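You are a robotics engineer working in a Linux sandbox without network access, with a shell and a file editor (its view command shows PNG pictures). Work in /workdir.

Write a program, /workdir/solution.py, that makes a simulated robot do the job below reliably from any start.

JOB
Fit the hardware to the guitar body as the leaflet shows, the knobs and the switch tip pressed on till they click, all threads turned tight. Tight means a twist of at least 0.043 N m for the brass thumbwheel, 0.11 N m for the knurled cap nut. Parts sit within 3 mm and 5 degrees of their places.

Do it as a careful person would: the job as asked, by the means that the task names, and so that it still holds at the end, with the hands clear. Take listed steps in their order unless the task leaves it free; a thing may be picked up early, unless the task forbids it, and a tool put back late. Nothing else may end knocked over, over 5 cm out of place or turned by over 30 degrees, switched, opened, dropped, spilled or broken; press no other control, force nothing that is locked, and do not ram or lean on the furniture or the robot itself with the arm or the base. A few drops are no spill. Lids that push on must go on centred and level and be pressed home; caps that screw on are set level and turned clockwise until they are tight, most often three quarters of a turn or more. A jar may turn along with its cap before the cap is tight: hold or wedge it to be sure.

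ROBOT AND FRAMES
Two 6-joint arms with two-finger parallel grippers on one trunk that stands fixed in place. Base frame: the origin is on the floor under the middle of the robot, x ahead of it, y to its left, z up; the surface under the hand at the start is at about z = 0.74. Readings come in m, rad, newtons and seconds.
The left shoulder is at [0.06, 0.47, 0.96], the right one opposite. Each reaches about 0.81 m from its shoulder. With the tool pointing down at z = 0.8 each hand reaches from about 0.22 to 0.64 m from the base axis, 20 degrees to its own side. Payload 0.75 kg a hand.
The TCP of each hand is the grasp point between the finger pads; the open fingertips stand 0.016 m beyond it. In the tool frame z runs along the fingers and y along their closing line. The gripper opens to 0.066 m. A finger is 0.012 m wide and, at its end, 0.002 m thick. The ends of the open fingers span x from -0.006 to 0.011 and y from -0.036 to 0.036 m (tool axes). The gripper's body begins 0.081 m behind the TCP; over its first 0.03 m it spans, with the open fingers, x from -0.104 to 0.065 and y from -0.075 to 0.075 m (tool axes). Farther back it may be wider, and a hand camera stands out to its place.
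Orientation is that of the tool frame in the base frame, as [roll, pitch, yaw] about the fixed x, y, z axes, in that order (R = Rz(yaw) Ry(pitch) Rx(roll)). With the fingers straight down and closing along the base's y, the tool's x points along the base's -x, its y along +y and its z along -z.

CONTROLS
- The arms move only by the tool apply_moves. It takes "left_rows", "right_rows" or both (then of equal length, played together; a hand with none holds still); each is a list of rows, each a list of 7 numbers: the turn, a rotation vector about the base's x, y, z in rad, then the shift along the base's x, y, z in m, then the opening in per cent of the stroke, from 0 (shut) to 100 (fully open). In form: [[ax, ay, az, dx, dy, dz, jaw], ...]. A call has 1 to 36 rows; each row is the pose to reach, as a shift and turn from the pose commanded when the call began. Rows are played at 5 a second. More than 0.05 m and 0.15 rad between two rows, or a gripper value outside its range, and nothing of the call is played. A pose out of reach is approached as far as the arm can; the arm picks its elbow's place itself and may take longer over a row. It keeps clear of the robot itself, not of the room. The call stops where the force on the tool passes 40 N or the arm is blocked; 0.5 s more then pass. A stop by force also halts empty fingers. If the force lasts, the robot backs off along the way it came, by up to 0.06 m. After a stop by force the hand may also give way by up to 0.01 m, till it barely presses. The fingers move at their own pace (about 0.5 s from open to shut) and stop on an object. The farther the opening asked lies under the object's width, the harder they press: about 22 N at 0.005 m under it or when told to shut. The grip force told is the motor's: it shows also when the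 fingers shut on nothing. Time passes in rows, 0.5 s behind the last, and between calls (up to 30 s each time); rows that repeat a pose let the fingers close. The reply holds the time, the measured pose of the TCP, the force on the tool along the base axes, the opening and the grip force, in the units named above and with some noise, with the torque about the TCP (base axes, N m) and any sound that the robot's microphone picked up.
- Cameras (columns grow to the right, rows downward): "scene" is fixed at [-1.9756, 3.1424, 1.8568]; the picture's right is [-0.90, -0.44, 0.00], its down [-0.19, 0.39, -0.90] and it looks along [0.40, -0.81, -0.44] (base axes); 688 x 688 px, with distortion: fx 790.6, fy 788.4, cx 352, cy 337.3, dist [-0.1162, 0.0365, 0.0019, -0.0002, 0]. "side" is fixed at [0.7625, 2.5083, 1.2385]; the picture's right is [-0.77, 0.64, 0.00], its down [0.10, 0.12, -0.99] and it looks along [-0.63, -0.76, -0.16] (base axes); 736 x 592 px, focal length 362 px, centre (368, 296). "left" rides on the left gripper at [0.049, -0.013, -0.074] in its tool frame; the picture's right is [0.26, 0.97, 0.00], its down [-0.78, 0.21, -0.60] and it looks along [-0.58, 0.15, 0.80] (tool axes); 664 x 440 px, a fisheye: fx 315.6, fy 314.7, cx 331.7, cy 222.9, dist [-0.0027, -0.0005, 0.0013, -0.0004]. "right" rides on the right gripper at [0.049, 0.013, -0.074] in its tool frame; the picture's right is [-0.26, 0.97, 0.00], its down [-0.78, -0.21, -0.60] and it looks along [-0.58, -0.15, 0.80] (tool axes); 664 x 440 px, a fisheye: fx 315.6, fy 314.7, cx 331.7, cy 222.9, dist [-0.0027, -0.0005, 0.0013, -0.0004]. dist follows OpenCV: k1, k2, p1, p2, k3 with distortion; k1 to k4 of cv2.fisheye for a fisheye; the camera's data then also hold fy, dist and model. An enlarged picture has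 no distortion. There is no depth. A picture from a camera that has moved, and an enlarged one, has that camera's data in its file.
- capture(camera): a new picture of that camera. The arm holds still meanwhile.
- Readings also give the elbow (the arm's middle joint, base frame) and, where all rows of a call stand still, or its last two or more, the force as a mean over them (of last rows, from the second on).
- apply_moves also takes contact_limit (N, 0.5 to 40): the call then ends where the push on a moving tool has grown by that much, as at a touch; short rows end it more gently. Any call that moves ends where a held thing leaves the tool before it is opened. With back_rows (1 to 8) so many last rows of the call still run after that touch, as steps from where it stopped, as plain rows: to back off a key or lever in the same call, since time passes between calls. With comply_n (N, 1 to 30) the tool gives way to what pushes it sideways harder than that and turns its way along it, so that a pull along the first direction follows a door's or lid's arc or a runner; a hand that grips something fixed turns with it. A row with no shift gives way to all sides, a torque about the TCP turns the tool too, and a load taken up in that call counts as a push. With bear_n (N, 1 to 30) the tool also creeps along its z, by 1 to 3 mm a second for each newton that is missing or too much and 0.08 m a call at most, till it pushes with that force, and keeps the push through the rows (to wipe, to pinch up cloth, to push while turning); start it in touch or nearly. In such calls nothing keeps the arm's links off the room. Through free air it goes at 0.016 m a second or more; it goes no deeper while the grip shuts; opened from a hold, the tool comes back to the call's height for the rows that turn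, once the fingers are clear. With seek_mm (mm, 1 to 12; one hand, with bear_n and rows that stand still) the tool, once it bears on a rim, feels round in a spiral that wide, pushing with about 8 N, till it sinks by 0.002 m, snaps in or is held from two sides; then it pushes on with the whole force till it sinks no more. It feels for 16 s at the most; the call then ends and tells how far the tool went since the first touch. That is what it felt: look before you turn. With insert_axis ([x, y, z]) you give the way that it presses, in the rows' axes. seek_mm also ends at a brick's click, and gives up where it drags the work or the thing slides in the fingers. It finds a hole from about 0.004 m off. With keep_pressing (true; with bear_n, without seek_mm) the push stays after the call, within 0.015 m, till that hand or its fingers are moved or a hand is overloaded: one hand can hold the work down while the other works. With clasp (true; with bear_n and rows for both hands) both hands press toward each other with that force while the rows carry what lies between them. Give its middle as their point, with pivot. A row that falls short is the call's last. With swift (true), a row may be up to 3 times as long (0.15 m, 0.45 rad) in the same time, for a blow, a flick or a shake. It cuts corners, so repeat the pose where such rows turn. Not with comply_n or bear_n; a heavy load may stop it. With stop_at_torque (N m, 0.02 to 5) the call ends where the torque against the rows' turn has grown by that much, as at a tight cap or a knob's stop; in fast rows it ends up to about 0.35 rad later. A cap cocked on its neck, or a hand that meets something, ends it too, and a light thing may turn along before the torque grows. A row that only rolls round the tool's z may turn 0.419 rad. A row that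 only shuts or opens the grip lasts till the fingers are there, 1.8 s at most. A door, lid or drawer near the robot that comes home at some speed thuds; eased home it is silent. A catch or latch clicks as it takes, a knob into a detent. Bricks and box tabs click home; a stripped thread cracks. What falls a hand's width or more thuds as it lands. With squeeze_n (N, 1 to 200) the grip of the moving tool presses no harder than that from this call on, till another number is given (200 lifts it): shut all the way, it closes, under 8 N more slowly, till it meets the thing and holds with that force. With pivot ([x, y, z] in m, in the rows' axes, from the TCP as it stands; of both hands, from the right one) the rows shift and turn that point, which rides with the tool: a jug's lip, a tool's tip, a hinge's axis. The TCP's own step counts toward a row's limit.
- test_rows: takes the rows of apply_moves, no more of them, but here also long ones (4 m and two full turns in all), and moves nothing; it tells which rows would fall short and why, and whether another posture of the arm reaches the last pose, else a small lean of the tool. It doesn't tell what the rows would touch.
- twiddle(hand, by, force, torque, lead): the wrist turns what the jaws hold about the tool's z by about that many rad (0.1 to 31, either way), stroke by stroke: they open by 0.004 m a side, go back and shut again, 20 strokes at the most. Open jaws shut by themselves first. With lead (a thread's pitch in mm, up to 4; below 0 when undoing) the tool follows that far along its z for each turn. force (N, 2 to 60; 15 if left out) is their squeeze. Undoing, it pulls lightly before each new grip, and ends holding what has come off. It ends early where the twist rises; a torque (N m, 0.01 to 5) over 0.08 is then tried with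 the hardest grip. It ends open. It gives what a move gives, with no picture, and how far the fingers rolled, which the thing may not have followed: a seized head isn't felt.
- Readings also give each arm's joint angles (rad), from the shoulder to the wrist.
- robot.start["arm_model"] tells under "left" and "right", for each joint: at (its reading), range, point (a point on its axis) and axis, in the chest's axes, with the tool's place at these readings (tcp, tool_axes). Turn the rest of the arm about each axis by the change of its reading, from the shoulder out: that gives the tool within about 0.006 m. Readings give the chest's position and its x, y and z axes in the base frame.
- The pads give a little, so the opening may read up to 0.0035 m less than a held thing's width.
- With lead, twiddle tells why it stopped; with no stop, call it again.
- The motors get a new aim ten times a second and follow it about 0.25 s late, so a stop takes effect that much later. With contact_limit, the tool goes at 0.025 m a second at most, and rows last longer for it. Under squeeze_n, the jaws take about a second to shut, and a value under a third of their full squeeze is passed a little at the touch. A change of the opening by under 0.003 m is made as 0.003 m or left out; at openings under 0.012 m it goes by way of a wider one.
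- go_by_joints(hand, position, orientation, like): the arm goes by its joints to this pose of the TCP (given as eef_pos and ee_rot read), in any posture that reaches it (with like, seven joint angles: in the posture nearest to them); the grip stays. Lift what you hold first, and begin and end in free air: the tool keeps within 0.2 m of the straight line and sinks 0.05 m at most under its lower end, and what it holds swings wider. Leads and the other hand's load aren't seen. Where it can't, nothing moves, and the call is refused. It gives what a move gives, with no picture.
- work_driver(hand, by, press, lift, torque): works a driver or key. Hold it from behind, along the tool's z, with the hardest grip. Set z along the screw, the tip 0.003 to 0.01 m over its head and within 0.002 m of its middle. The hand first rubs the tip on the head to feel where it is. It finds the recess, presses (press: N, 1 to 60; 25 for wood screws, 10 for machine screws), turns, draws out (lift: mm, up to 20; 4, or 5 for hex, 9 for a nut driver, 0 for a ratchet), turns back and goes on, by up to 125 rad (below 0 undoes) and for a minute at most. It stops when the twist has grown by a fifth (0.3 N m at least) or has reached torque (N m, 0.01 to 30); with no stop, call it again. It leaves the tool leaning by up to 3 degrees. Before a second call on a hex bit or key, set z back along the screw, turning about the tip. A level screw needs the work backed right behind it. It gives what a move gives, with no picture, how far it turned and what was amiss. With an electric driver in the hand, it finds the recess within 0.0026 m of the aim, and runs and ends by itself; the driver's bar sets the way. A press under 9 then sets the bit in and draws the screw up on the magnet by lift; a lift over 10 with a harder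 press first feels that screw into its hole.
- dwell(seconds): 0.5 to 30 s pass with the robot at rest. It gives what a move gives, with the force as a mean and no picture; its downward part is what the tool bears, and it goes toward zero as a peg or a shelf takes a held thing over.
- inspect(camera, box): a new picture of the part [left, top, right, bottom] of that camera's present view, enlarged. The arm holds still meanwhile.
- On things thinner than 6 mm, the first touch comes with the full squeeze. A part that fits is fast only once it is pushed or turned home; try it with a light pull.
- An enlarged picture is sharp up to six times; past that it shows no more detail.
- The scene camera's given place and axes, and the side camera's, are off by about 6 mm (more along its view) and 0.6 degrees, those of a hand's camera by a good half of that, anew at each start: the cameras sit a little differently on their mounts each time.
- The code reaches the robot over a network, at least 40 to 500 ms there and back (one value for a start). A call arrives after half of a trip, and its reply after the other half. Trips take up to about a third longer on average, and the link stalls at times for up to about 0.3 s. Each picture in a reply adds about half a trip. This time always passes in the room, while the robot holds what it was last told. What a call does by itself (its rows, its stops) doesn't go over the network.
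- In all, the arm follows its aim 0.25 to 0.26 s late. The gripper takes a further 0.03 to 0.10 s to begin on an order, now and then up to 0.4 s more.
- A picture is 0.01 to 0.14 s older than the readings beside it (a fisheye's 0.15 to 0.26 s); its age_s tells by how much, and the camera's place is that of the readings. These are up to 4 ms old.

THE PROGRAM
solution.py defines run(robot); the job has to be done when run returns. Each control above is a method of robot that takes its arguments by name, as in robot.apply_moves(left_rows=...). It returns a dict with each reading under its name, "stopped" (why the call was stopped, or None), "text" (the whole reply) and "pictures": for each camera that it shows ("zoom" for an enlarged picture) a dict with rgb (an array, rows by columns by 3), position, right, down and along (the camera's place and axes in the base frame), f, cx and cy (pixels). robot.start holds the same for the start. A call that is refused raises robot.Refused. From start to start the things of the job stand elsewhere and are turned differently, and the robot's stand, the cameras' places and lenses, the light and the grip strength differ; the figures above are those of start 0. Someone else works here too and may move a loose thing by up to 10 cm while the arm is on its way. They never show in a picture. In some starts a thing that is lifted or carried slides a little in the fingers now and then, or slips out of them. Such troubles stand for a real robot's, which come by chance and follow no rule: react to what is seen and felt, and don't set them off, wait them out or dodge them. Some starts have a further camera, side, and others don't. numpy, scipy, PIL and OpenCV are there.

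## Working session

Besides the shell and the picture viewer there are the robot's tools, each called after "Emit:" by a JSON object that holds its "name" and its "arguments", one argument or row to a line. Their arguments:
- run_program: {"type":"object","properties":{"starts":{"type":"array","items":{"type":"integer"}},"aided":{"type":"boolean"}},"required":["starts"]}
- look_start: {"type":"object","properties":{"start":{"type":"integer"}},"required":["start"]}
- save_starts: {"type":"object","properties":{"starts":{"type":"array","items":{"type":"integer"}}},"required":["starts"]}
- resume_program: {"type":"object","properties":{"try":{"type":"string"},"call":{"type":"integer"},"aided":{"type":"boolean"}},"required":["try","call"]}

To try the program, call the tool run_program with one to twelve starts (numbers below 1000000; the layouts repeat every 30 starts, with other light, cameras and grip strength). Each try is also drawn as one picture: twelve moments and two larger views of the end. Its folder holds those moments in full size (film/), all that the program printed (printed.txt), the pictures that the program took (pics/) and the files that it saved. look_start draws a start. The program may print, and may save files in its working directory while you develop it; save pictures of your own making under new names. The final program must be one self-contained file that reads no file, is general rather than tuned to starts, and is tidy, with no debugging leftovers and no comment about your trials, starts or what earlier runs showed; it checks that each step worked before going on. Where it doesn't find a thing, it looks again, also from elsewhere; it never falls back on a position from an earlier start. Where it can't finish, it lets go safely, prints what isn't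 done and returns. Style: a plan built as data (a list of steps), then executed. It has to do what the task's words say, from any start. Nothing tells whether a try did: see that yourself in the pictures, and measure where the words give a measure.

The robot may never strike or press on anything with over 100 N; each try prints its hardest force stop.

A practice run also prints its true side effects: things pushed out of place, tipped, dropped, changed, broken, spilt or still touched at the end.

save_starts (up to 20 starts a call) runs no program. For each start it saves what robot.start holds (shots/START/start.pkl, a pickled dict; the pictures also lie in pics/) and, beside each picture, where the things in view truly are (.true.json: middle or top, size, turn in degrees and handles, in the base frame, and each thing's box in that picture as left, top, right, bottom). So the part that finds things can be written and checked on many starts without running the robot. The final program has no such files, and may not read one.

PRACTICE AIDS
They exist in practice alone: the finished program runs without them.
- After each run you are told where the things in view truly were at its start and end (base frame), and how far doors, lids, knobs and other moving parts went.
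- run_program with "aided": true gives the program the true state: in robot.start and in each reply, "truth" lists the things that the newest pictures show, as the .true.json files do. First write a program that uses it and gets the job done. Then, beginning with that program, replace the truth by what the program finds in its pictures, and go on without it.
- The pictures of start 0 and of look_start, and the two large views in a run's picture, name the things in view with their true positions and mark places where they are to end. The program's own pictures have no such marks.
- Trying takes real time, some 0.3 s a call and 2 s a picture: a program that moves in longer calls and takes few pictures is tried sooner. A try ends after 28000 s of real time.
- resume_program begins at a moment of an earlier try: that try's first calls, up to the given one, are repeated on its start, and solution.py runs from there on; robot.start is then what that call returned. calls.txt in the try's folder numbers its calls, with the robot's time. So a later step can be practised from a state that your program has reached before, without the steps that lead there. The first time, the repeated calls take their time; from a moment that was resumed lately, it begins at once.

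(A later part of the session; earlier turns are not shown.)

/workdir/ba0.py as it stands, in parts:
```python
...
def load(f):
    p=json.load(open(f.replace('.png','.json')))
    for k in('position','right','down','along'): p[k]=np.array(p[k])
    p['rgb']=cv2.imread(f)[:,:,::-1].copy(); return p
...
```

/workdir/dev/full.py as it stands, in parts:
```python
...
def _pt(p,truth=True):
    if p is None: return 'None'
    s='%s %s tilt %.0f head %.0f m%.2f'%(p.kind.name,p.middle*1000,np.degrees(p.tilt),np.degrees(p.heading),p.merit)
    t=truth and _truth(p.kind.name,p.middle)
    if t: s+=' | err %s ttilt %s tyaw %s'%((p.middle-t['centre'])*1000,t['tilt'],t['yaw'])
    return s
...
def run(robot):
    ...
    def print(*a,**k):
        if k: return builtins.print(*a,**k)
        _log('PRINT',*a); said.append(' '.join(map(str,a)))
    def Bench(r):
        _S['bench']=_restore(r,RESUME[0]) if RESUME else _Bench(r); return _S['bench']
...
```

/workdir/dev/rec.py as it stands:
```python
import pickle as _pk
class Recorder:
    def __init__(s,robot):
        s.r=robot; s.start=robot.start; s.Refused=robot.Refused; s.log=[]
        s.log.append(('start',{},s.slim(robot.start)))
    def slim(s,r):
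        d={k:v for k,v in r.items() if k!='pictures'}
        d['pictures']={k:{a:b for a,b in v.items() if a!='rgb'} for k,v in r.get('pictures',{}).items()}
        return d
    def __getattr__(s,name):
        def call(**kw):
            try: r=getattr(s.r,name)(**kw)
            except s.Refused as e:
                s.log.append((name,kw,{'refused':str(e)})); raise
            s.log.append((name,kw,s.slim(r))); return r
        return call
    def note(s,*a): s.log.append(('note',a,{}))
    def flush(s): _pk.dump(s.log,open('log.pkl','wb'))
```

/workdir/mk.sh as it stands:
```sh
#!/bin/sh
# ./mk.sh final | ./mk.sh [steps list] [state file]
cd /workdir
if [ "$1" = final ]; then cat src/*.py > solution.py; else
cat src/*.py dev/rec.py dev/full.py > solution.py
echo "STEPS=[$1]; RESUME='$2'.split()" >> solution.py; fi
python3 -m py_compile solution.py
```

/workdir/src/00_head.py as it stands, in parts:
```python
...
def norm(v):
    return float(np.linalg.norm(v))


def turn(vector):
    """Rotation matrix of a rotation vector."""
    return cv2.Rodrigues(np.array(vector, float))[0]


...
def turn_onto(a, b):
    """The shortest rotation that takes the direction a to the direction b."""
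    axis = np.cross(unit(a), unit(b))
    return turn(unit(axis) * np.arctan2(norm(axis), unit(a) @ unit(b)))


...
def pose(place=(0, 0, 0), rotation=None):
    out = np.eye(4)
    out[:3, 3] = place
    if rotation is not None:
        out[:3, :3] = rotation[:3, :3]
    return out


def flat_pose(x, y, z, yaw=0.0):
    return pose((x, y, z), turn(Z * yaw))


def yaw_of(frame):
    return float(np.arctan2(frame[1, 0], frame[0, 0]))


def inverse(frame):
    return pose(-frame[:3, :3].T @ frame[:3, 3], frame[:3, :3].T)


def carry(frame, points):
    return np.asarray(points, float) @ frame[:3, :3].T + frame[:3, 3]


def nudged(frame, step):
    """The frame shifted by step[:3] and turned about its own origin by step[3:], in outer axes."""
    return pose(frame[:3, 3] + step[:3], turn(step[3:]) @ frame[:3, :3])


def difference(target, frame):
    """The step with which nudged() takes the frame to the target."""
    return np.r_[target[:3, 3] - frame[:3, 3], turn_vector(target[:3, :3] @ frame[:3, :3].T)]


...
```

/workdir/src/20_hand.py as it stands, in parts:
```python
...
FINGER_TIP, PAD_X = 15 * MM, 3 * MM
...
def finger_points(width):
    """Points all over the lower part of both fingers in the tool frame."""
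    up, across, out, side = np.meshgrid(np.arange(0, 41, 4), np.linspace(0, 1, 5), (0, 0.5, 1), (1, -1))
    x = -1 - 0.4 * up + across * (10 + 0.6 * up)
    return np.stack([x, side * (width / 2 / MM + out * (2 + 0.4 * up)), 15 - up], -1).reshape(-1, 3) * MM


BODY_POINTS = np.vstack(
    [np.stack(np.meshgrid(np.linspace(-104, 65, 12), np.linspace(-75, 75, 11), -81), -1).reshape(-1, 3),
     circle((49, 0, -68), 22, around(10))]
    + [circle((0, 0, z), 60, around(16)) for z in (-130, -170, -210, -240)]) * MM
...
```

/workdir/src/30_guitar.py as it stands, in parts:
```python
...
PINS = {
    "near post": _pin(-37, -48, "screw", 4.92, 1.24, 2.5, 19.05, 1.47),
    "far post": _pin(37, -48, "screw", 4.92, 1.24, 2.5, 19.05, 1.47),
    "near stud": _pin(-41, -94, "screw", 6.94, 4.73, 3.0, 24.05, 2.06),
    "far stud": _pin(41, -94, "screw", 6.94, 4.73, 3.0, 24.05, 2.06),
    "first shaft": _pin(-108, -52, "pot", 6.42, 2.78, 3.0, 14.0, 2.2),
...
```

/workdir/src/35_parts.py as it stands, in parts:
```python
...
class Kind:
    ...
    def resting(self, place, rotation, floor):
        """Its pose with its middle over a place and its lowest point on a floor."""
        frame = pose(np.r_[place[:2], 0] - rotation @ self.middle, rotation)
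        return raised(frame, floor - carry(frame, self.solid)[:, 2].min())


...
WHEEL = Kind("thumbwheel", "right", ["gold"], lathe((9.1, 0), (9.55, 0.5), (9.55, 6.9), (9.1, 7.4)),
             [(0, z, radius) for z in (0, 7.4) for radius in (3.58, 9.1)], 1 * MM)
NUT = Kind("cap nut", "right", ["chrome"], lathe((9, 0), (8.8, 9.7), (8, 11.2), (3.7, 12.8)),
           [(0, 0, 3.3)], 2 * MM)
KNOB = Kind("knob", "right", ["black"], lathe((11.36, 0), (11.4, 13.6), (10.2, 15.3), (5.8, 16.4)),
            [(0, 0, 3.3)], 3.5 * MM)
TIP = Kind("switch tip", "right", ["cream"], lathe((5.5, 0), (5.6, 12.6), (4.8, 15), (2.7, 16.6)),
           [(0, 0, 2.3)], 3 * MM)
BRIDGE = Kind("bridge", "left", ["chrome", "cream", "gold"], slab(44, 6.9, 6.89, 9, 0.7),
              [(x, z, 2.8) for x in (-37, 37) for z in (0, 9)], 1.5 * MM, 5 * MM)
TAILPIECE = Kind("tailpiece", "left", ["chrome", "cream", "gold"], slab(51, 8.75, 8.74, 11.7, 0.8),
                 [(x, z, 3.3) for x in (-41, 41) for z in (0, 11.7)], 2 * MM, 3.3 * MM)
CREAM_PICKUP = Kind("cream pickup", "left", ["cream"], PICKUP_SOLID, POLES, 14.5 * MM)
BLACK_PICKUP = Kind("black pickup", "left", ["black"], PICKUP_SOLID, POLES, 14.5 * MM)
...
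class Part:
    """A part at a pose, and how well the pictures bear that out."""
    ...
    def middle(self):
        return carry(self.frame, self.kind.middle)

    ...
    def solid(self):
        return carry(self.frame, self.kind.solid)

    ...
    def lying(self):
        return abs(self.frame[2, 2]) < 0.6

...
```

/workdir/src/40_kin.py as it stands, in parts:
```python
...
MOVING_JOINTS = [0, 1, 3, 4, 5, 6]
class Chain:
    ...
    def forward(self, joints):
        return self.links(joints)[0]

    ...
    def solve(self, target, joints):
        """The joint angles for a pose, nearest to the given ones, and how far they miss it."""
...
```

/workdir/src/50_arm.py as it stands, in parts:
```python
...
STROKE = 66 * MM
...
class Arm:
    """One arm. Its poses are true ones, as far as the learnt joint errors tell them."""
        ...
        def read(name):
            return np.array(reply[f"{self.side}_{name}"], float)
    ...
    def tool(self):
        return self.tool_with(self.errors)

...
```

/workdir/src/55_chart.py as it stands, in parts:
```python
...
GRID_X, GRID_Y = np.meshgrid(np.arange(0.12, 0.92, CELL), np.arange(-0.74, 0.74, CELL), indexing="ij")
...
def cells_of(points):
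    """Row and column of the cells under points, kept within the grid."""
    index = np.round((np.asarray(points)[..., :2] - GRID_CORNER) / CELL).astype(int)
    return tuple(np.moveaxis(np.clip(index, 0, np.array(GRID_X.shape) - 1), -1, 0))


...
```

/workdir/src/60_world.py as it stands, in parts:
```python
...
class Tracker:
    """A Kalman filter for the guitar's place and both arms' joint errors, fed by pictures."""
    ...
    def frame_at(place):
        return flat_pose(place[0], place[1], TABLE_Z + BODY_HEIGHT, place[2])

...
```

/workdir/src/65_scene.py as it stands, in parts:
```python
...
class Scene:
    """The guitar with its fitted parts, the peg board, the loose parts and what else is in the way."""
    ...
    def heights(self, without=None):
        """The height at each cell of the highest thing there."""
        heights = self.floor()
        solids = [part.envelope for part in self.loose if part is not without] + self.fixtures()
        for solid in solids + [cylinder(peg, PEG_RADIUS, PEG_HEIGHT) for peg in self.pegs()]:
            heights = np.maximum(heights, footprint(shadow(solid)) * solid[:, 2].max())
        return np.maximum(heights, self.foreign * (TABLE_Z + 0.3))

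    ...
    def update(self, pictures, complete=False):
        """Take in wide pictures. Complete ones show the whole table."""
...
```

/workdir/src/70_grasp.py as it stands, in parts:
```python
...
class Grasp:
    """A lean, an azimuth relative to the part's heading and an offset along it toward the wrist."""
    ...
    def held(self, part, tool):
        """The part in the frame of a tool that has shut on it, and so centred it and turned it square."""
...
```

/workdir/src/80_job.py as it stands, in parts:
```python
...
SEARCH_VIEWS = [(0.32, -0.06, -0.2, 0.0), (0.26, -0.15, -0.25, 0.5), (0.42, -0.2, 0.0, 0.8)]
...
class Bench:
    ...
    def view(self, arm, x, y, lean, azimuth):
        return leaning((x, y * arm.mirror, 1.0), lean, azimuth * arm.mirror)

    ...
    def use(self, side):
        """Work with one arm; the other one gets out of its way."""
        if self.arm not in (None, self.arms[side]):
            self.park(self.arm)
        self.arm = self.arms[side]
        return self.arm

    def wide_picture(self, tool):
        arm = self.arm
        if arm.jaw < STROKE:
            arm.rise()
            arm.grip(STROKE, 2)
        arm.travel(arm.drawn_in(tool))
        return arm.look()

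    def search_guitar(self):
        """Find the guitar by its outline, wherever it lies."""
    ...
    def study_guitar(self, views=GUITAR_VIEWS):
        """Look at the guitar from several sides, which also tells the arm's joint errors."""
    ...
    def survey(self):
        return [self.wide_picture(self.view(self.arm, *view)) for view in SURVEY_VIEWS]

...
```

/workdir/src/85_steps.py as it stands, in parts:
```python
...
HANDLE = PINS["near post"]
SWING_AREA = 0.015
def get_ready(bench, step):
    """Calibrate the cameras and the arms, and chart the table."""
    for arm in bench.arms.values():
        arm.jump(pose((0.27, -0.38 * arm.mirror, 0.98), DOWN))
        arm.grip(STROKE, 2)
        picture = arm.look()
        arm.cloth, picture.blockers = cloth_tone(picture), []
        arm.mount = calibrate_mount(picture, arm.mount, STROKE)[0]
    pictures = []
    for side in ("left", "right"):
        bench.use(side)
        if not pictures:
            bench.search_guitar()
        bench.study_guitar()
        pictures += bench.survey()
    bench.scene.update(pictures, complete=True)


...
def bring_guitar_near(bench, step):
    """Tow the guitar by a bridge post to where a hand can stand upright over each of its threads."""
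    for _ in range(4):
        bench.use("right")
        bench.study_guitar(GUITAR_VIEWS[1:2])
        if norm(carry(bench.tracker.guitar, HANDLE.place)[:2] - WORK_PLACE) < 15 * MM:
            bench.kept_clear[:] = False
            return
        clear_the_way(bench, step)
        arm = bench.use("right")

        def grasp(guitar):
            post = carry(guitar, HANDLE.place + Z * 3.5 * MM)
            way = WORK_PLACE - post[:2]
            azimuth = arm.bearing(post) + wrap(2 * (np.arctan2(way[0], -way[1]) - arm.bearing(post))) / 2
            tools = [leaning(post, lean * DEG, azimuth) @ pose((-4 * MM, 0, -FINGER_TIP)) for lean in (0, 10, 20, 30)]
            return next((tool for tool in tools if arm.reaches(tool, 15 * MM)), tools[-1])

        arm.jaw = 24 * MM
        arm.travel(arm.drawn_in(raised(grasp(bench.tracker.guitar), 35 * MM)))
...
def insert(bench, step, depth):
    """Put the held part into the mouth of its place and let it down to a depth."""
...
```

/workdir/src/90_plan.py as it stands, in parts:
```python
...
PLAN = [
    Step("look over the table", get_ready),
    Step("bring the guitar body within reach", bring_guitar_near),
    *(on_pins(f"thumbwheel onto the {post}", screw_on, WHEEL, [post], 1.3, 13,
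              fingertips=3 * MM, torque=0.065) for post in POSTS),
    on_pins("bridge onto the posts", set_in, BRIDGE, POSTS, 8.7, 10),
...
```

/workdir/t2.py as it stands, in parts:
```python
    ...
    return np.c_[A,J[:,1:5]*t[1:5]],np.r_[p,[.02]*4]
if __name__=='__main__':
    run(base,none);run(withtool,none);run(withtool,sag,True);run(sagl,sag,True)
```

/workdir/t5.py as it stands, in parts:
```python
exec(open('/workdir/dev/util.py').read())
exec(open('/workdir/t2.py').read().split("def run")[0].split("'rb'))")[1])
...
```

```bash
cd /workdir; cat runs/017_start1/out.txt | cut -c1-260; python3 - <<'E'
import pickle
L=pickle.load(open('/workdir/layouts.pkl','rb'))
print(type(L), len(L)); x=L[0] if not isinstance(L,dict) else list(L.values())[1]
print(str(x)[:900])
E
cat summ2.py; python3 - <<'E'
import pickle
L=pickle.load(open('/workdir/runs/017_start1/log.pkl','rb'))
for n,k,r in L[1:6]:
    print(n,[x for x in r if x not in('truth',)])
print(L[1][2]['text'])
E
```

```text
   0.0 #0  ==== STEP 0 look over the table
   6.5 #6  search_guitar> 
  10.2 #9    observe failed
  10.2 #9  study_guitar> 
  21.8 #12    glance_at_guitar [-0.8  0.2  0. ] [0. 0. 0.] place [582.2 -21. ] 361.3 true [568. -32.] 0
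  25.4 #15    glance_at_guitar [ 0.3 -0.1  0. ] [-0.1 -0.   0. ] place [582.  -20.9] 361.2 true [568. -32.] 0
  28.9 #18    glance_at_guitar [-0.5  0.2 -0. ] [ 0.  -0.   0.1] place [581.7 -20.6] 361.2 true [568. -32.] 0
  28.9 #18  survey> 
  46.9 #35  study_guitar> 
  50.9 #38    glance_at_guitar [0.6 0.2 0.9] [ 0.1 -0.1 -0. ] place [571.2 -29.8] 360.2 true [568. -32.] 0
  56.1 #41    glance_at_guitar [ 0.8 -1.2  0.2] [-0.2 -0.2 -0. ] place [569.7 -31.2] 360.0 true [568. -32.] 0
  59.8 #44    glance_at_guitar [-0.8  0.4 -0.1] [0.  0.1 0. ] place [569.6 -31.2] 360.0 true [568. -32.] 0
  59.8 #44  survey> 
  75.6 #60  update cream pickup 294 206 m0.87; black pickup 504 478 m0.80; tailpiece 606 338 m0.86; bridge 310 328 m0.80; knob 344 -280 m0.86; knob 414 -286 m0.85; thumbwheel 582 -328 m0.74; thumbwheel 602 -286 m0.73; switch tip 514 -392 m0.82; cap nut 474 -45
  75.6 #60  PRINT done: look over the table
  75.6 #60  ==== STEP 1 bring the guitar body within reach
  75.6 #60  study_guitar> 
  87.8 #63    glance_at_guitar [ 0.4 -0.7  0.3] [-0.1 -0.  -0. ] place [569.7 -31.5] 360.0 true [568. -32.] 0
  87.8 #63  clear_the_way> 
  87.8 #63    examine> cap nut [ 374.  -190.   746.4] tilt 0 head 0 m0.78 None
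Traceback (most recent call last):
  File "solution.py", line 2278, in run
    try: _run(robot)
         ~~~~^^^^^^^
  File "solution.py", line 2133, in run
    while left and carry_out(bench, left[0]):
                   ~~~~~~~~~^^^^^^^^^^^^^^^^
  File "solution.py", line 2266, in carry_out
    return _carry_out(bench,step)
  File "solution.py", line 2112, in carry_out
    step.action(bench, step)
    ~~~~~~~~~~~^^^^^^^^^^^^^
  File "solution.py", line 1781, in bring_guitar_near
    clear_the_way(bench, step)
    ~~~~~~~~~~~~~^^^^^^^^^^^^^
  File "solution.py", line 2193, in new
    try: r=old(*a,**k)
           ~~~^^^^^^^^
  File "solution.py", line 1765, in clear_the_way
    part = bench.examine(guess, None)
  File "solution.py", line 2193, in new
    try: r=old(*a,**k)
           ~~~^^^^^^^^
  File "solution.py", line 1626, in examine
    grasp = grasp or self.any_grasp(guess)
                     ~~~~~~~~~~~~~~^^^^^^^
  File "solution.py", line 1611, in any_grasp
    for grasp in room.grasps(self.arms[side], part, self.failed_grasps):
                 ~~~~~~~~~~~^^^^^^^^^^^^^^^^^^^^^^^^^^^^^^^^^^^^^^^^^^^
  File "solution.py", line 1427, in grasps
    for cost, grasp in grasps_of(part):
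                       ~~~~~~~~~^^^^^^
  File "solution.py", line 1400, in grasps_of
    shapes += [(end + skew * DEG, 0, 1) for end in (0, np.pi) for skew in (15, -15)] * part.lying
              ~~~~~~~~~~~~~~~~~~~~~~~~~~~~~~~~~~~~~~~~~~~~~~~~~~~~~~~~~~~~~~~~~~~~~~~^~~~~~~~~~~~
TypeError: can't multiply sequence by non-int of type 'numpy.bool'
<class 'dict'> 30
[{'name': 'cream pickup', 'centre': [0.287, 0.2, 0.753], 'size': [0.035, 0.086, 0.026], 'yaw': 12.0, 'tilt': 0, 'foot_top_z': [0.74, 0.766], 'box': [381, 70, 454, 106]}, {'name': 'black pickup', 'centre': [0.503, 0.465, 0.753], 'size': [0.035, 0.086, 0.026], 'yaw': -135.0, 'tilt': 0, 'foot_top_z': [0.74, 0.766], 'box': [506, 225, 518, 235]}, {'name': 'bridge', 'centre': [0.305, 0.323, 0.747], 'size': [0.014, 0.088, 0.014], 'yaw': -40.0, 'tilt': 0, 'foot_top_z': [0.74, 0.753], 'box': [468, 99, 498, 151]}, {'name': 'stop tailpiece', 'centre': [0.601, 0.327, 0.747], 'size': [0.018, 0.102, 0.015], 'yaw': -76.0, 'tilt': 0, 'foot_top_z': [0.74, 0.755], 'box': [404, 246, 422, 287]}, {'name': 'brass thumbwheel', 'centre': [0.6, -0.289, 0.759], 'size': [0.019, 0.019, 0.007], 'yaw': 65.0, 'tilt': 0, 'foot_top_z': [0.756, 0.763]}, {'name': 'brass thumbwheel', 'centre': [0.581, -0.329, 0.759], 'size
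import json,glob,pickle,sys
import numpy as np
ab={'black pickup':'BP','cream pickup':'CP','brass thumbwheel':'tw','bridge':'BR','control knob':'kn','guitar body':'G','knurled cap nut':'nut','peg board':'PB','stop tailpiece':'TP','switch tip':'tip'}
for s in range(30):
    d=pickle.load(open(f'shots/{s}/start.pkl','rb'))
    T={}
    for f in glob.glob(f'shots/{s}/pics/*.true.json'):
        for t in json.load(open(f))['things']:
            T[(t['name'],tuple(t['centre']))]=t
    o=[]
    for k in sorted(T):
        t=T[k]
        n=ab.get(t['name'],t['name'])
        if n in('tw',): continue
        x='%s(%.2f,%.2f'%(n,t['centre'][0],t['centre'][1])
        if n in('G',): x+=',%d'%t['yaw']
        if t['tilt']: x+=' T%d'%t['tilt']
        if t['foot_top_z'][0]>0.742: x+=' z%.3f'%t['foot_top_z'][0]
        o.append(x+')')
    print(s,len(d['pictures']),' '.join(o))
go_by_joints ['stopped', 'text', 'clock', 'left_eef_pos', 'left_ee_rot', 'left_ft_force', 'left_torque', 'left_gripper_width', 'left_finger_force', 'left_joint angles', 'left_elbow', 'right_eef_pos', 'right_ee_rot', 'right_ft_force', 'right_torque', 'right_gripper_width', 'right_finger_force', 'right_joint angles', 'right_elbow', 'chest position', 'chest axes', 'pictures']
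apply_moves ['stopped', 'text', 'clock', 'left_eef_pos', 'left_ee_rot', 'left_ft_force', 'left_torque', 'left_gripper_width', 'left_finger_force', 'left_joint angles', 'left_elbow', 'right_eef_pos', 'right_ee_rot', 'right_ft_force', 'right_torque', 'right_gripper_width', 'right_finger_force', 'right_joint angles', 'right_elbow', "left joints allow a turn about the tool's z of", 'chest position', 'chest axes', 'pictures']
capture ['stopped', 'text', 'taken', 'pictures']
note []
go_by_joints ['stopped', 'text', 'clock', 'left_eef_pos', 'left_ee_rot', 'left_ft_force', 'left_torque', 'left_gripper_width', 'left_finger_force', 'left_joint angles', 'left_elbow', 'right_eef_pos', 'right_ee_rot', 'right_ft_force', 'right_torque', 'right_gripper_width', 'right_finger_force', 'right_joint angles', 'right_elbow', 'chest position', 'chest axes', 'pictures']
clock: 2.2
left_eef_pos: [0.2656, 0.3814, 0.9776]
left_ee_rot: [3.138, -0.011, 3.14]
left_ft_force: [2.3, -1.7, 0.7]
left_torque: [0.06, 0.02, 0.02]
left_gripper_width: 0.066
left_finger_force: 0.1
left_joint angles: [0.405, -0.401, 0.0, 2.25, 0.002, 1.306, 0.403]
left_elbow: [0.0028, 0.4949, 1.2589]
right_eef_pos: [0.2985, -0.1899, 1.0886]
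right_ee_rot: [-3.127, -0.009, -3.138]
right_ft_force: [0.8, 0.0, 0.0]
right_torque: [0.03, -0.02, 0.07]
right_gripper_width: 0.066
right_finger_force: 0.2
right_joint angles: [0.866, 0.045, 0.0, 1.422, -0.002, 1.693, 0.862]
right_elbow: [0.1069, -0.4141, 1.2572]
chest position: [0.0001, -0.0, 0.9601]
chest axes: [[1.0, 0.0, 0.0], [0.0, 1.0, 0.0], [0.0, 0.0, 1.0]]
```

```bash
cd /workdir; python3 - <<'E'
import pickle,glob,collections
c=collections.Counter(); h=collections.Counter()
import re
for f in glob.glob('runs/*/log.pkl'):
    for n,k,r in pickle.load(open(f,'rb')):
        if r.get('stopped'): c[re.sub(r'[\d.]+','#',r['stopped'])[:150]]+=1
        if 'refused' in r: c['REF '+r['refused'][:100]]+=1
        for l in r.get('text','').splitlines():
            if not l.startswith(('left','right','chest','clock')): h[re.sub(r'-?[\d.]+','#',l)[:110]]+=1
for k,v in c.most_common(): print(v,k)
print()
for k,v in h.most_common(22): print(v,k)
L=pickle.load(open('layouts.pkl','rb'))
print({k:len(v) for k,v in L.items()})
print([ (t['name'],t['centre'],t['yaw'],t['tilt']) for t in L[21]])
E
```

```text
Traceback (most recent call last):
  File "<stdin>", line 6, in <module>
AttributeError: 'str' object has no attribute 'get'
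```

```bash
cd /workdir; python3 - <<'E'
import pickle,glob,collections
c=collections.Counter(); h=collections.Counter()
import re
for f in glob.glob('runs/*/log.pkl'):
    for e in pickle.load(open(f,'rb')):
        r=e[2] if len(e)==3 else None
        if not isinstance(r,dict): continue
        if r.get('stopped'): c[re.sub(r'[\d.]+','#',r['stopped'])[:150]]+=1
        if 'refused' in r: c['REF '+r['refused'][:100]]+=1
        for l in r.get('text','').splitlines():
            if not l.startswith(('left','right','chest','clock')): h[re.sub(r'-?[\d.]+','#',l)[:110]]+=1
for k,v in c.most_common(): print(v,k)
print()
for k,v in h.most_common(22): print(v,k)
L=pickle.load(open('layouts.pkl','rb'))
print({k:len(v) for k,v in L.items()})
print([ (t['name'],t['centre'],t['yaw'],t['tilt']) for t in L[21]])
E
```

```text
Traceback (most recent call last):
  File "<stdin>", line 6, in <module>
KeyError: 2
```

```bash
cd /workdir; python3 - <<'E'
import pickle,glob,collections
c=collections.Counter(); h=collections.Counter()
import re
for f in glob.glob('runs/*/log.pkl'):
    for e in pickle.load(open(f,'rb')):
        r=e[2] if isinstance(e,tuple) and len(e)==3 else None
        if not isinstance(r,dict): continue
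        if r.get('stopped'): c[re.sub(r'[\d.]+','#',r['stopped'])[:150]]+=1
        if 'refused' in r: c['REF '+r['refused'][:100]]+=1
        for l in r.get('text','').splitlines():
            if not l.startswith(('left','right','chest','clock')): h[re.sub(r'-?[\d.]+','#',l)[:110]]+=1
for k,v in c.most_common(): print(v,k)
print()
for k,v in h.most_common(22): print(v,k)
L=pickle.load(open('layouts.pkl','rb'))
print({k:len(v) for k,v in L.items()})
print([ (t['name'],t['centre'],t['yaw'],t['tilt']) for t in L[21]])
E
```

```text
9 stopped in row # (right hand): the held thing left the tool; the commanded pose is now the measured one
9 REF it found no way there; nothing moved
2 stopped in row # (right hand): the torque grew by the amount asked; the commanded pose is now the measured one
2 REF row 1 steps farther than a row can; nothing moved
2 stopped in row # (right hand): the force on the tool passed its limit at # N (the readings are from after the stop); the commanded pose is now the mea
2 the arm has no room for the strokes
2 the twist at the wrist rose to the torque asked for

675 # times; it has an f, cx and cy of its own
338 taken
27 stops so far: #, the hardest at # N
9 stopped in row # (right hand): the held thing left the tool; the commanded pose is now the measured one
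5 fingers rolled: #
5 strokes: #
4 heard: snap
2 stopped in row # (right hand): the torque grew by the amount asked; the commanded pose is now the measured one
2 stopped in row # (right hand): the force on the tool passed its limit at # N (the readings are from after the 
2 stopped: the arm has no room for the strokes
2 stopped: the twist at the wrist rose to the torque asked for
{0: 13, 1: 11, 2: 13, 3: 13, 4: 13, 5: 13, 6: 13, 7: 11, 8: 12, 9: 13, 10: 13, 11: 13, 12: 12, 13: 13, 14: 13, 15: 13, 16: 12, 17: 13, 18: 13, 19: 13, 20: 16, 21: 13, 22: 13, 23: 12, 24: 13, 25: 13, 26: 13, 27: 13, 28: 12, 29: 13}
[('cream pickup', [0.583, 0.178, 0.753], -91.0, 0), ('black pickup', [0.385, 0.19, 0.753], 173.0, 0), ('bridge', [0.615, 0.278, 0.747], 92.0, 0), ('stop tailpiece', [0.594, 0.363, 0.747], 38.0, 0), ('brass thumbwheel', [0.492, -0.368, 0.759], 90.0, 0), ('brass thumbwheel', [0.492, -0.413, 0.759], 90.0, 0), ('knurled cap nut', [0.48, -0.498, 0.749], -84.0, 86), ('knurled cap nut', [0.539, -0.367, 0.76], 128.0, 28), ('control knob', [0.361, -0.178, 0.748], 98.0, 0), ('control knob', [0.638, -0.305, 0.748], 41.0, 0), ('switch tip', [0.615, -0.358, 0.748], 160.0, 0), ('peg board', [0.522, -0.413, 0.75], -90.0, 0), ('guitar body', [0.618, -0.064, 0.773], -90.0, 0)]
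```

```bash
cd /workdir; sed -i 's/return abs(self.frame\[2, 2\]) < 0.6/return bool(abs(self.frame[2, 2]) < 0.6)/' src/35_parts.py
cat > dev/fake.py <<'E'
"""planner smoke test: perfect kinematics and perception"""
exec(open('/workdir/dev/util.py').read())
import types, traceback
LAY=pickle.load(open('/workdir/layouts.pkl','rb'))
START=pickle.load(open('/workdir/shots/0/start.pkl','rb'))
KN={'brass thumbwheel':WHEEL,'knurled cap nut':NUT,'control knob':KNOB,'switch tip':TIP,'bridge':BRIDGE,'stop tailpiece':TAILPIECE,'cream pickup':CREAM_PICKUP,'black pickup':BLACK_PICKUP}
def layout(n,rng):
    parts=[];G=(.568,-.014);board=None
    for t in LAY[n]:
        c=np.array(t['centre'])
        if t['name']=='guitar body': G=c[:2]
        if t['name']=='peg board': board=flat_pose(c[0],c[1],.74,np.radians(t['yaw']+90))
        k=KN.get(t['name'])
        if k:
            R=turn(Z*np.radians(t['yaw']+90))
            if t['tilt']: R=turn(Z*rng.uniform(0,6.28))@turn(Y*np.radians(90 if t['tilt']>80 else t['tilt']))
            parts.append(Part(k,k.resting(c,R,t['foot_top_z'][0])))
    for k,cnt in((WHEEL,2),(NUT,2),(KNOB,2),(TIP,1)):
        while sum(p.kind is k for p in parts)<cnt: parts.append(Part(k,flat_pose(rng.uniform(.35,.68),rng.uniform(-.58,-.54),.74)))
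    return parts,np.array([G[0],G[1]-.018,0]),board
class Fake:
    class Refused(Exception): pass
    def __init__(s,parts,place,board):
        s.start=START; s.parts,s.place,s.board=parts,place,board; s.t=0; s.n=0; s.events=[]
        s.arm={h:Arm(s,h) for h in('left','right')}; s.held={h:None for h in s.arm}; s.cmd={h:a.reading for h,a in s.arm.items()}; s.turned={}; s.heard=''; s.pinned=None
    def reply(s,stopped=None):
        r=dict(stopped=stopped,text=s.heard,clock=s.t); s.heard=''; s.n+=1; s.t+=.8
        for h,a in s.arm.items():
            T=a.chain.forward(a.joints)
            r.update({h+'_eef_pos':T[:3,3],h+'_ee_rot':Rotation.from_matrix(T[:3,:3]).as_euler('xyz'),h+'_joint angles':np.insert(a.joints,2,0),h+'_gripper_width':a.width,h+'_ft_force':np.zeros(3),h+'_torque':np.zeros(3)})
        return r
    def setj(s,h,q,check=True):
        a=s.arm[h]; old=a.tool; dq=q[5]-a.joints[5]; a.joints=q; H=s.held[h]
        if isinstance(H,Part):
            H.frame=a.tool@inverse(old)@H.frame; s.turned[id(H)]=s.turned.get(id(H),0)+dq*s.onpin(H)
            if H.kind in(KNOB,TIP) and s.onpin(H) and H.frame[2,3]<.782+(.0034 if H.kind is KNOB else .0136): s.heard='heard: snap'
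        elif H=='post':
            g=Tracker.frame_at(s.place); p=carry(g,HANDLE.place)[:2]; d=(a.tool-old)[:2,3]; l=p-g[:2,3]
            yaw=s.place[2]+(l[0]*d[1]-l[1]*d[0])/SWING_AREA; g=flat_pose(*(p+d),0,yaw)@pose(-HANDLE.place); s.place=np.r_[g[:2,3],yaw]; s.H=None
        if H!='post':
            if s.H is None: s.H=s.scene().heights()
            P=carry(a.tool,BODY_POINTS); pen=(s.H[cells_of(P)]-P[:,2]).max()
            if pen>0: s.events.append('body hits %.0f'%(pen*1000))
            if check:
                P=carry(a.tool,finger_points(a.width))
                if isinstance(H,Part): P=np.vstack([P,H.solid])
                pen=(s.H[cells_of(P)]-P[:,2]).max()
                if pen>-.005: s.events.append('travel hits %.0f'%(pen*1000))
    H=None
    def scene(s):
        tr=Tracker([]); tr.place=s.place; sc=Scene(tr); sc.board=s.board; sc.loose=[p for p in s.parts if p not in s.held.values()]
        sc.foreign=(GRID_Y<s.place[1]-.61)|(GRID_Y>.59)|((GRID_X>.75)&(abs(GRID_Y)<.21)); return sc
    def onpin(s,p):
        return any(norm((carry(Tracker.frame_at(s.place),q.place)-p.middle)[:2])<.004 for q in PINS.values()) and p.frame[2,3]<.782+.0245
    def go_by_joints(s,hand,position,orientation,like):
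        a=s.arm[hand]; T=pose(position,Rotation.from_euler('xyz',orientation).as_matrix()); q,m=a.chain.solve(T,np.array(like)[MOVING_JOINTS]); assert m<1e-3
        q0=a.joints
        for u in np.linspace(0,1,12)[1:]: s.setj(hand,q0+u*(q-q0))
        s.cmd[hand]=T; s.t+=1.5; return s.reply()
    def apply_moves(s,left_rows=None,right_rows=None,stop_at_torque=None):
        h='left' if left_rows else 'right'; rows=np.array(left_rows or right_rows); a=s.arm[h]; c0=s.cmd[h]; assert 0<len(rows)<=36
        for r in rows:
            T=nudged(c0,np.r_[r[3:6],r[:3]]); d=difference(T,s.cmd[h]); assert norm(d[:3])<=.05 and norm(d[3:])<=.419 and 0<=r[6]<=100.0
            s.cmd[h]=T; H=s.held[h]; s.t+=.2
            q,m=a.chain.solve(T,a.joints)
            if m>.003: s.events.append('row short %.3f'%m)
            if isinstance(H,Part) and H.kind is NUT and s.turned.get(id(H),0)>3 and T[2,3]>a.chain.forward(a.joints)[2,3]+.0005: continue
            s.setj(h,q,False); s.jaw(h,r[6]/100*STROKE)
            if stop_at_torque and isinstance(H,Part) and s.turned[id(H)]>25: s.cmd[h]=a.chain.forward(a.joints); return s.reply('torque')
        return s.reply()
    def jaw(s,h,w):
        a=s.arm[h]; H=s.held[h]; pad=carry(a.tool,(PAD_X,0,.011))
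        if H is not None:
            if w>a.width:
                s.held[h]=None; a.width=w; s.H=None
                if isinstance(H,Part):
                    G=Tracker.frame_at(s.place)
                    for st in PLAN:
                        if st.kind is H.kind and norm((carry(G,st.seat[:3,3])-H.frame[:3,3])[:2])<.004: H.frame=G@st.seat; return
                    up=H.frame[2,2]
                    if H.kind.round: R=np.eye(3) if up>.85 else turn(X*np.pi) if up<-.85 else turn_onto(H.frame[:3,2],H.frame[:3,2]*(1,1,0))@H.frame[:3,:3]
                    else: R=turn(Z*yaw_of(H.frame))
                    drop=H.solid[:,2].min()-.74; H.frame=H.kind.resting(H.middle,R,.74); s.events.append('put %s %.0f,%.0f'%(H.kind.name,*(H.middle[:2]*1000))+(' drop %.0f'%(drop*1000) if abs(drop)>.003 else '')+(' tilt %.0f'%np.degrees(H.tilt) if H.tilt>.1 else ''))
            return
        if w==0:
            for p in s.parts:
                q=carry(inverse(p.frame),pad)
                if (abs(q-p.kind.middle)<np.array([p.kind.half_length,p.kind.half_width,p.kind.height/2])+.003).all():
                    s.held[h]=p; a.width=p.width-.001; s.H=None
                    if not s.onpin(p) and not p.kind.round: p.frame=a.tool@Grasp(0,0).held(p,a.tool).frame
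                    return
            if norm((carry(Tracker.frame_at(s.place),HANDLE.place)-pad)[:2])<.006: s.held[h]='post'; a.width=.004; return
        a.width=w
    def dwell(s,seconds): return s.reply()
F=None
Arm.aim=lambda a,j,d:a.chain.forward(j)
Arm.look=lambda a,p=None:types.SimpleNamespace(blockers=[],camera=a.camera)
cloth_tone=lambda p:0; calibrate_mount=lambda p,m,w:(m,None)
def _obs(t,a,p): t.place=F.place.copy(); return t.guitar
Tracker.observe=_obs
def _sg(b): b.wide_picture(b.view(b.arm,*SEARCH_VIEWS[0])); _obs(b.tracker,0,0)
Bench.search_guitar=_sg
def _upd(sc,pics,complete=False):
    t=F.scene(); sc.board,sc.foreign=t.board,t.foreign; G=Tracker.frame_at(F.place)
    sc.loose=[Part(p.kind,flat_pose(*p.middle[:2],.74,yaw_of(p.frame))) for p in t.loose if not any(norm((carry(G,f.middle)-p.middle))<.004 for f in sc.tracker.fitted)]
Scene.update=_upd
def near(g,r=.015):
    p=min((p for p in F.parts if p.kind is g.kind),key=lambda p:norm((p.middle-g.middle)[:2]))
    return Part(p.kind,p.frame.copy(),float(norm((p.middle-g.middle)[:2])<r))
readings=lambda pic,g,fl,r:[near(g)]; agreed=lambda pics,pool:pool[0]; slid=lambda pic,p,*a:p; refined=lambda pic,p,*a,**k:near(p); in_hand=lambda pic,p,t:near(p)
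def trial(n,edit=None):
    global F, print
    import builtins
    rng=np.random.default_rng(n); parts,place,board=layout(n%30,rng)
    if edit: edit(parts,rng)
    F=Fake(parts,place,board); said=[]; print=lambda *a:said.append(' '.join(a)); t0=time.time()
    try: run(F)
    except Exception: said.append(traceback.format_exc()[-900:])
    print=builtins.print
    ev=[e for i,e in enumerate(F.events) if i==0 or e.split()[:2]!=F.events[i-1].split()[:2] or e.startswith('put')]
    print(n,'t%.0f n%d cpu%.0f yaw%.0f'%(F.t,F.n,time.time()-t0,np.degrees(F.place[2])),'; '.join(ev)[:500],'||',[s for s in said if not s.startswith(('done','NOT'))][:5],flush=True)
if __name__=='__main__':
    for n in sys.argv[1:]: trial(int(n))
E
python3 dev/fake.py 1
```

```text
1 t741 n404 cpu41 yaw-32 put cap nut 430,-400 || []
```

```bash
cd /workdir; python3 - <<'E'
import re
p='src/85_steps.py'; s=open(p).read()
s=s.replace('''    pictures = []
    for side in ("left", "right"):
        bench.use(side)
        if not pictures:
            bench.search_guitar()
        bench.study_guitar()
        pictures += bench.survey()
    bench.scene.update(pictures, complete=True)
''','''    bench.use("right")
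    bench.search_guitar()
    bench.study_guitar()
    bench.use("left")
    bench.study_guitar()
    pictures = bench.survey()
    bench.use("right")
    bench.scene.update(pictures + bench.survey(), complete=True)
''')
open(p,'w').write(s)
E
./mk.sh; (OMP_NUM_THREADS=1 nohup python3 dev/fake.py $(seq 0 29) > /tmp/fake.txt 2>&1 &)
```

```text
(no output)
```

Emit:
{"name": "run_program", "arguments": {
  "starts": [1],
  "aided": true
}}

```text
start 1: the program ran to its end; ended at 1244 s after 747 calls; force stops 0; side effects: none; picture: runs/018_start1/film.png
truly, at the start (base frame, m): cream pickup middle [0.287, 0.2, 0.753], turned 12.0 degrees; black pickup middle [0.503, 0.465, 0.753], turned -135.0 degrees; bridge middle [0.305, 0.323, 0.747], turned -40.0 degrees; stop tailpiece middle [0.601, 0.327, 0.747], turned -76.0 degrees; brass thumbwheel middle [0.6, -0.289, 0.759], turned 65.0 degrees; brass thumbwheel middle [0.581, -0.329, 0.759], turned 65.0 degrees; knurled cap nut middle [0.374, -0.191, 0.747], turned 99.0 degrees; knurled cap nut middle [0.475, -0.452, 0.747], turned -74.0 degrees; control knob middle [0.415, -0.286, 0.748], turned 178.0 degrees; control knob middle [0.344, -0.281, 0.748], turned -2.0 degrees; switch tip middle [0.516, -0.393, 0.748], turned -106.0 degrees
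truly, at the end (base frame, m): cream pickup middle [0.436, 0.042, 0.781], turned 57.0 degrees; black pickup middle [0.39, -0.029, 0.781], turned -122.0 degrees; bridge middle [0.365, -0.07, 0.797], turned -123.0 degrees; stop tailpiece middle [0.339, -0.109, 0.794], turned -123.0 degrees; brass thumbwheel middle [0.395, -0.089, 0.787], turned 32.0 degrees; brass thumbwheel middle [0.333, -0.049, 0.787], turned 45.0 degrees; knurled cap nut middle [0.305, -0.086, 0.805], turned -116.0 degrees; knurled cap nut middle [0.374, -0.13, 0.805], turned 121.0 degrees; control knob middle [0.415, -0.286, 0.748], turned 178.0 degrees; control knob middle [0.344, -0.281, 0.748], turned -2.0 degrees; switch tip middle [0.516, -0.393, 0.748], turned -106.0 degrees; pole piece middle [0.225, 0.673, 0.758], turned 90.0 degrees; pole piece middle [0.225, 0.701, 0.758], turned 90.0 degrees; wound coil middle [0.31, 0.705, 0.747], turned -86.0 degrees; pickup cover middle [0.4, 0.7, 0.752], turned -93.0 degrees; drilled block middle [0.225, 0.715, 0.747], turned -90.0 degrees
cream pickup into the neck cavity: the cream pickup is not home; black pickup into the bridge cavity: the black pickup is not home; black pickup into the bridge cavity: the black pickup is not home; black pickup into the bridge cavity: the black pickup is not home; black pickup into the bridge cavity: the black pickup is not home; NOT done: black pickup into the bridge cavity; NOT done: knob onto the first shaft; NOT done: knob onto the second shaft; NOT done: switch tip onto the lever | cpu 224
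```

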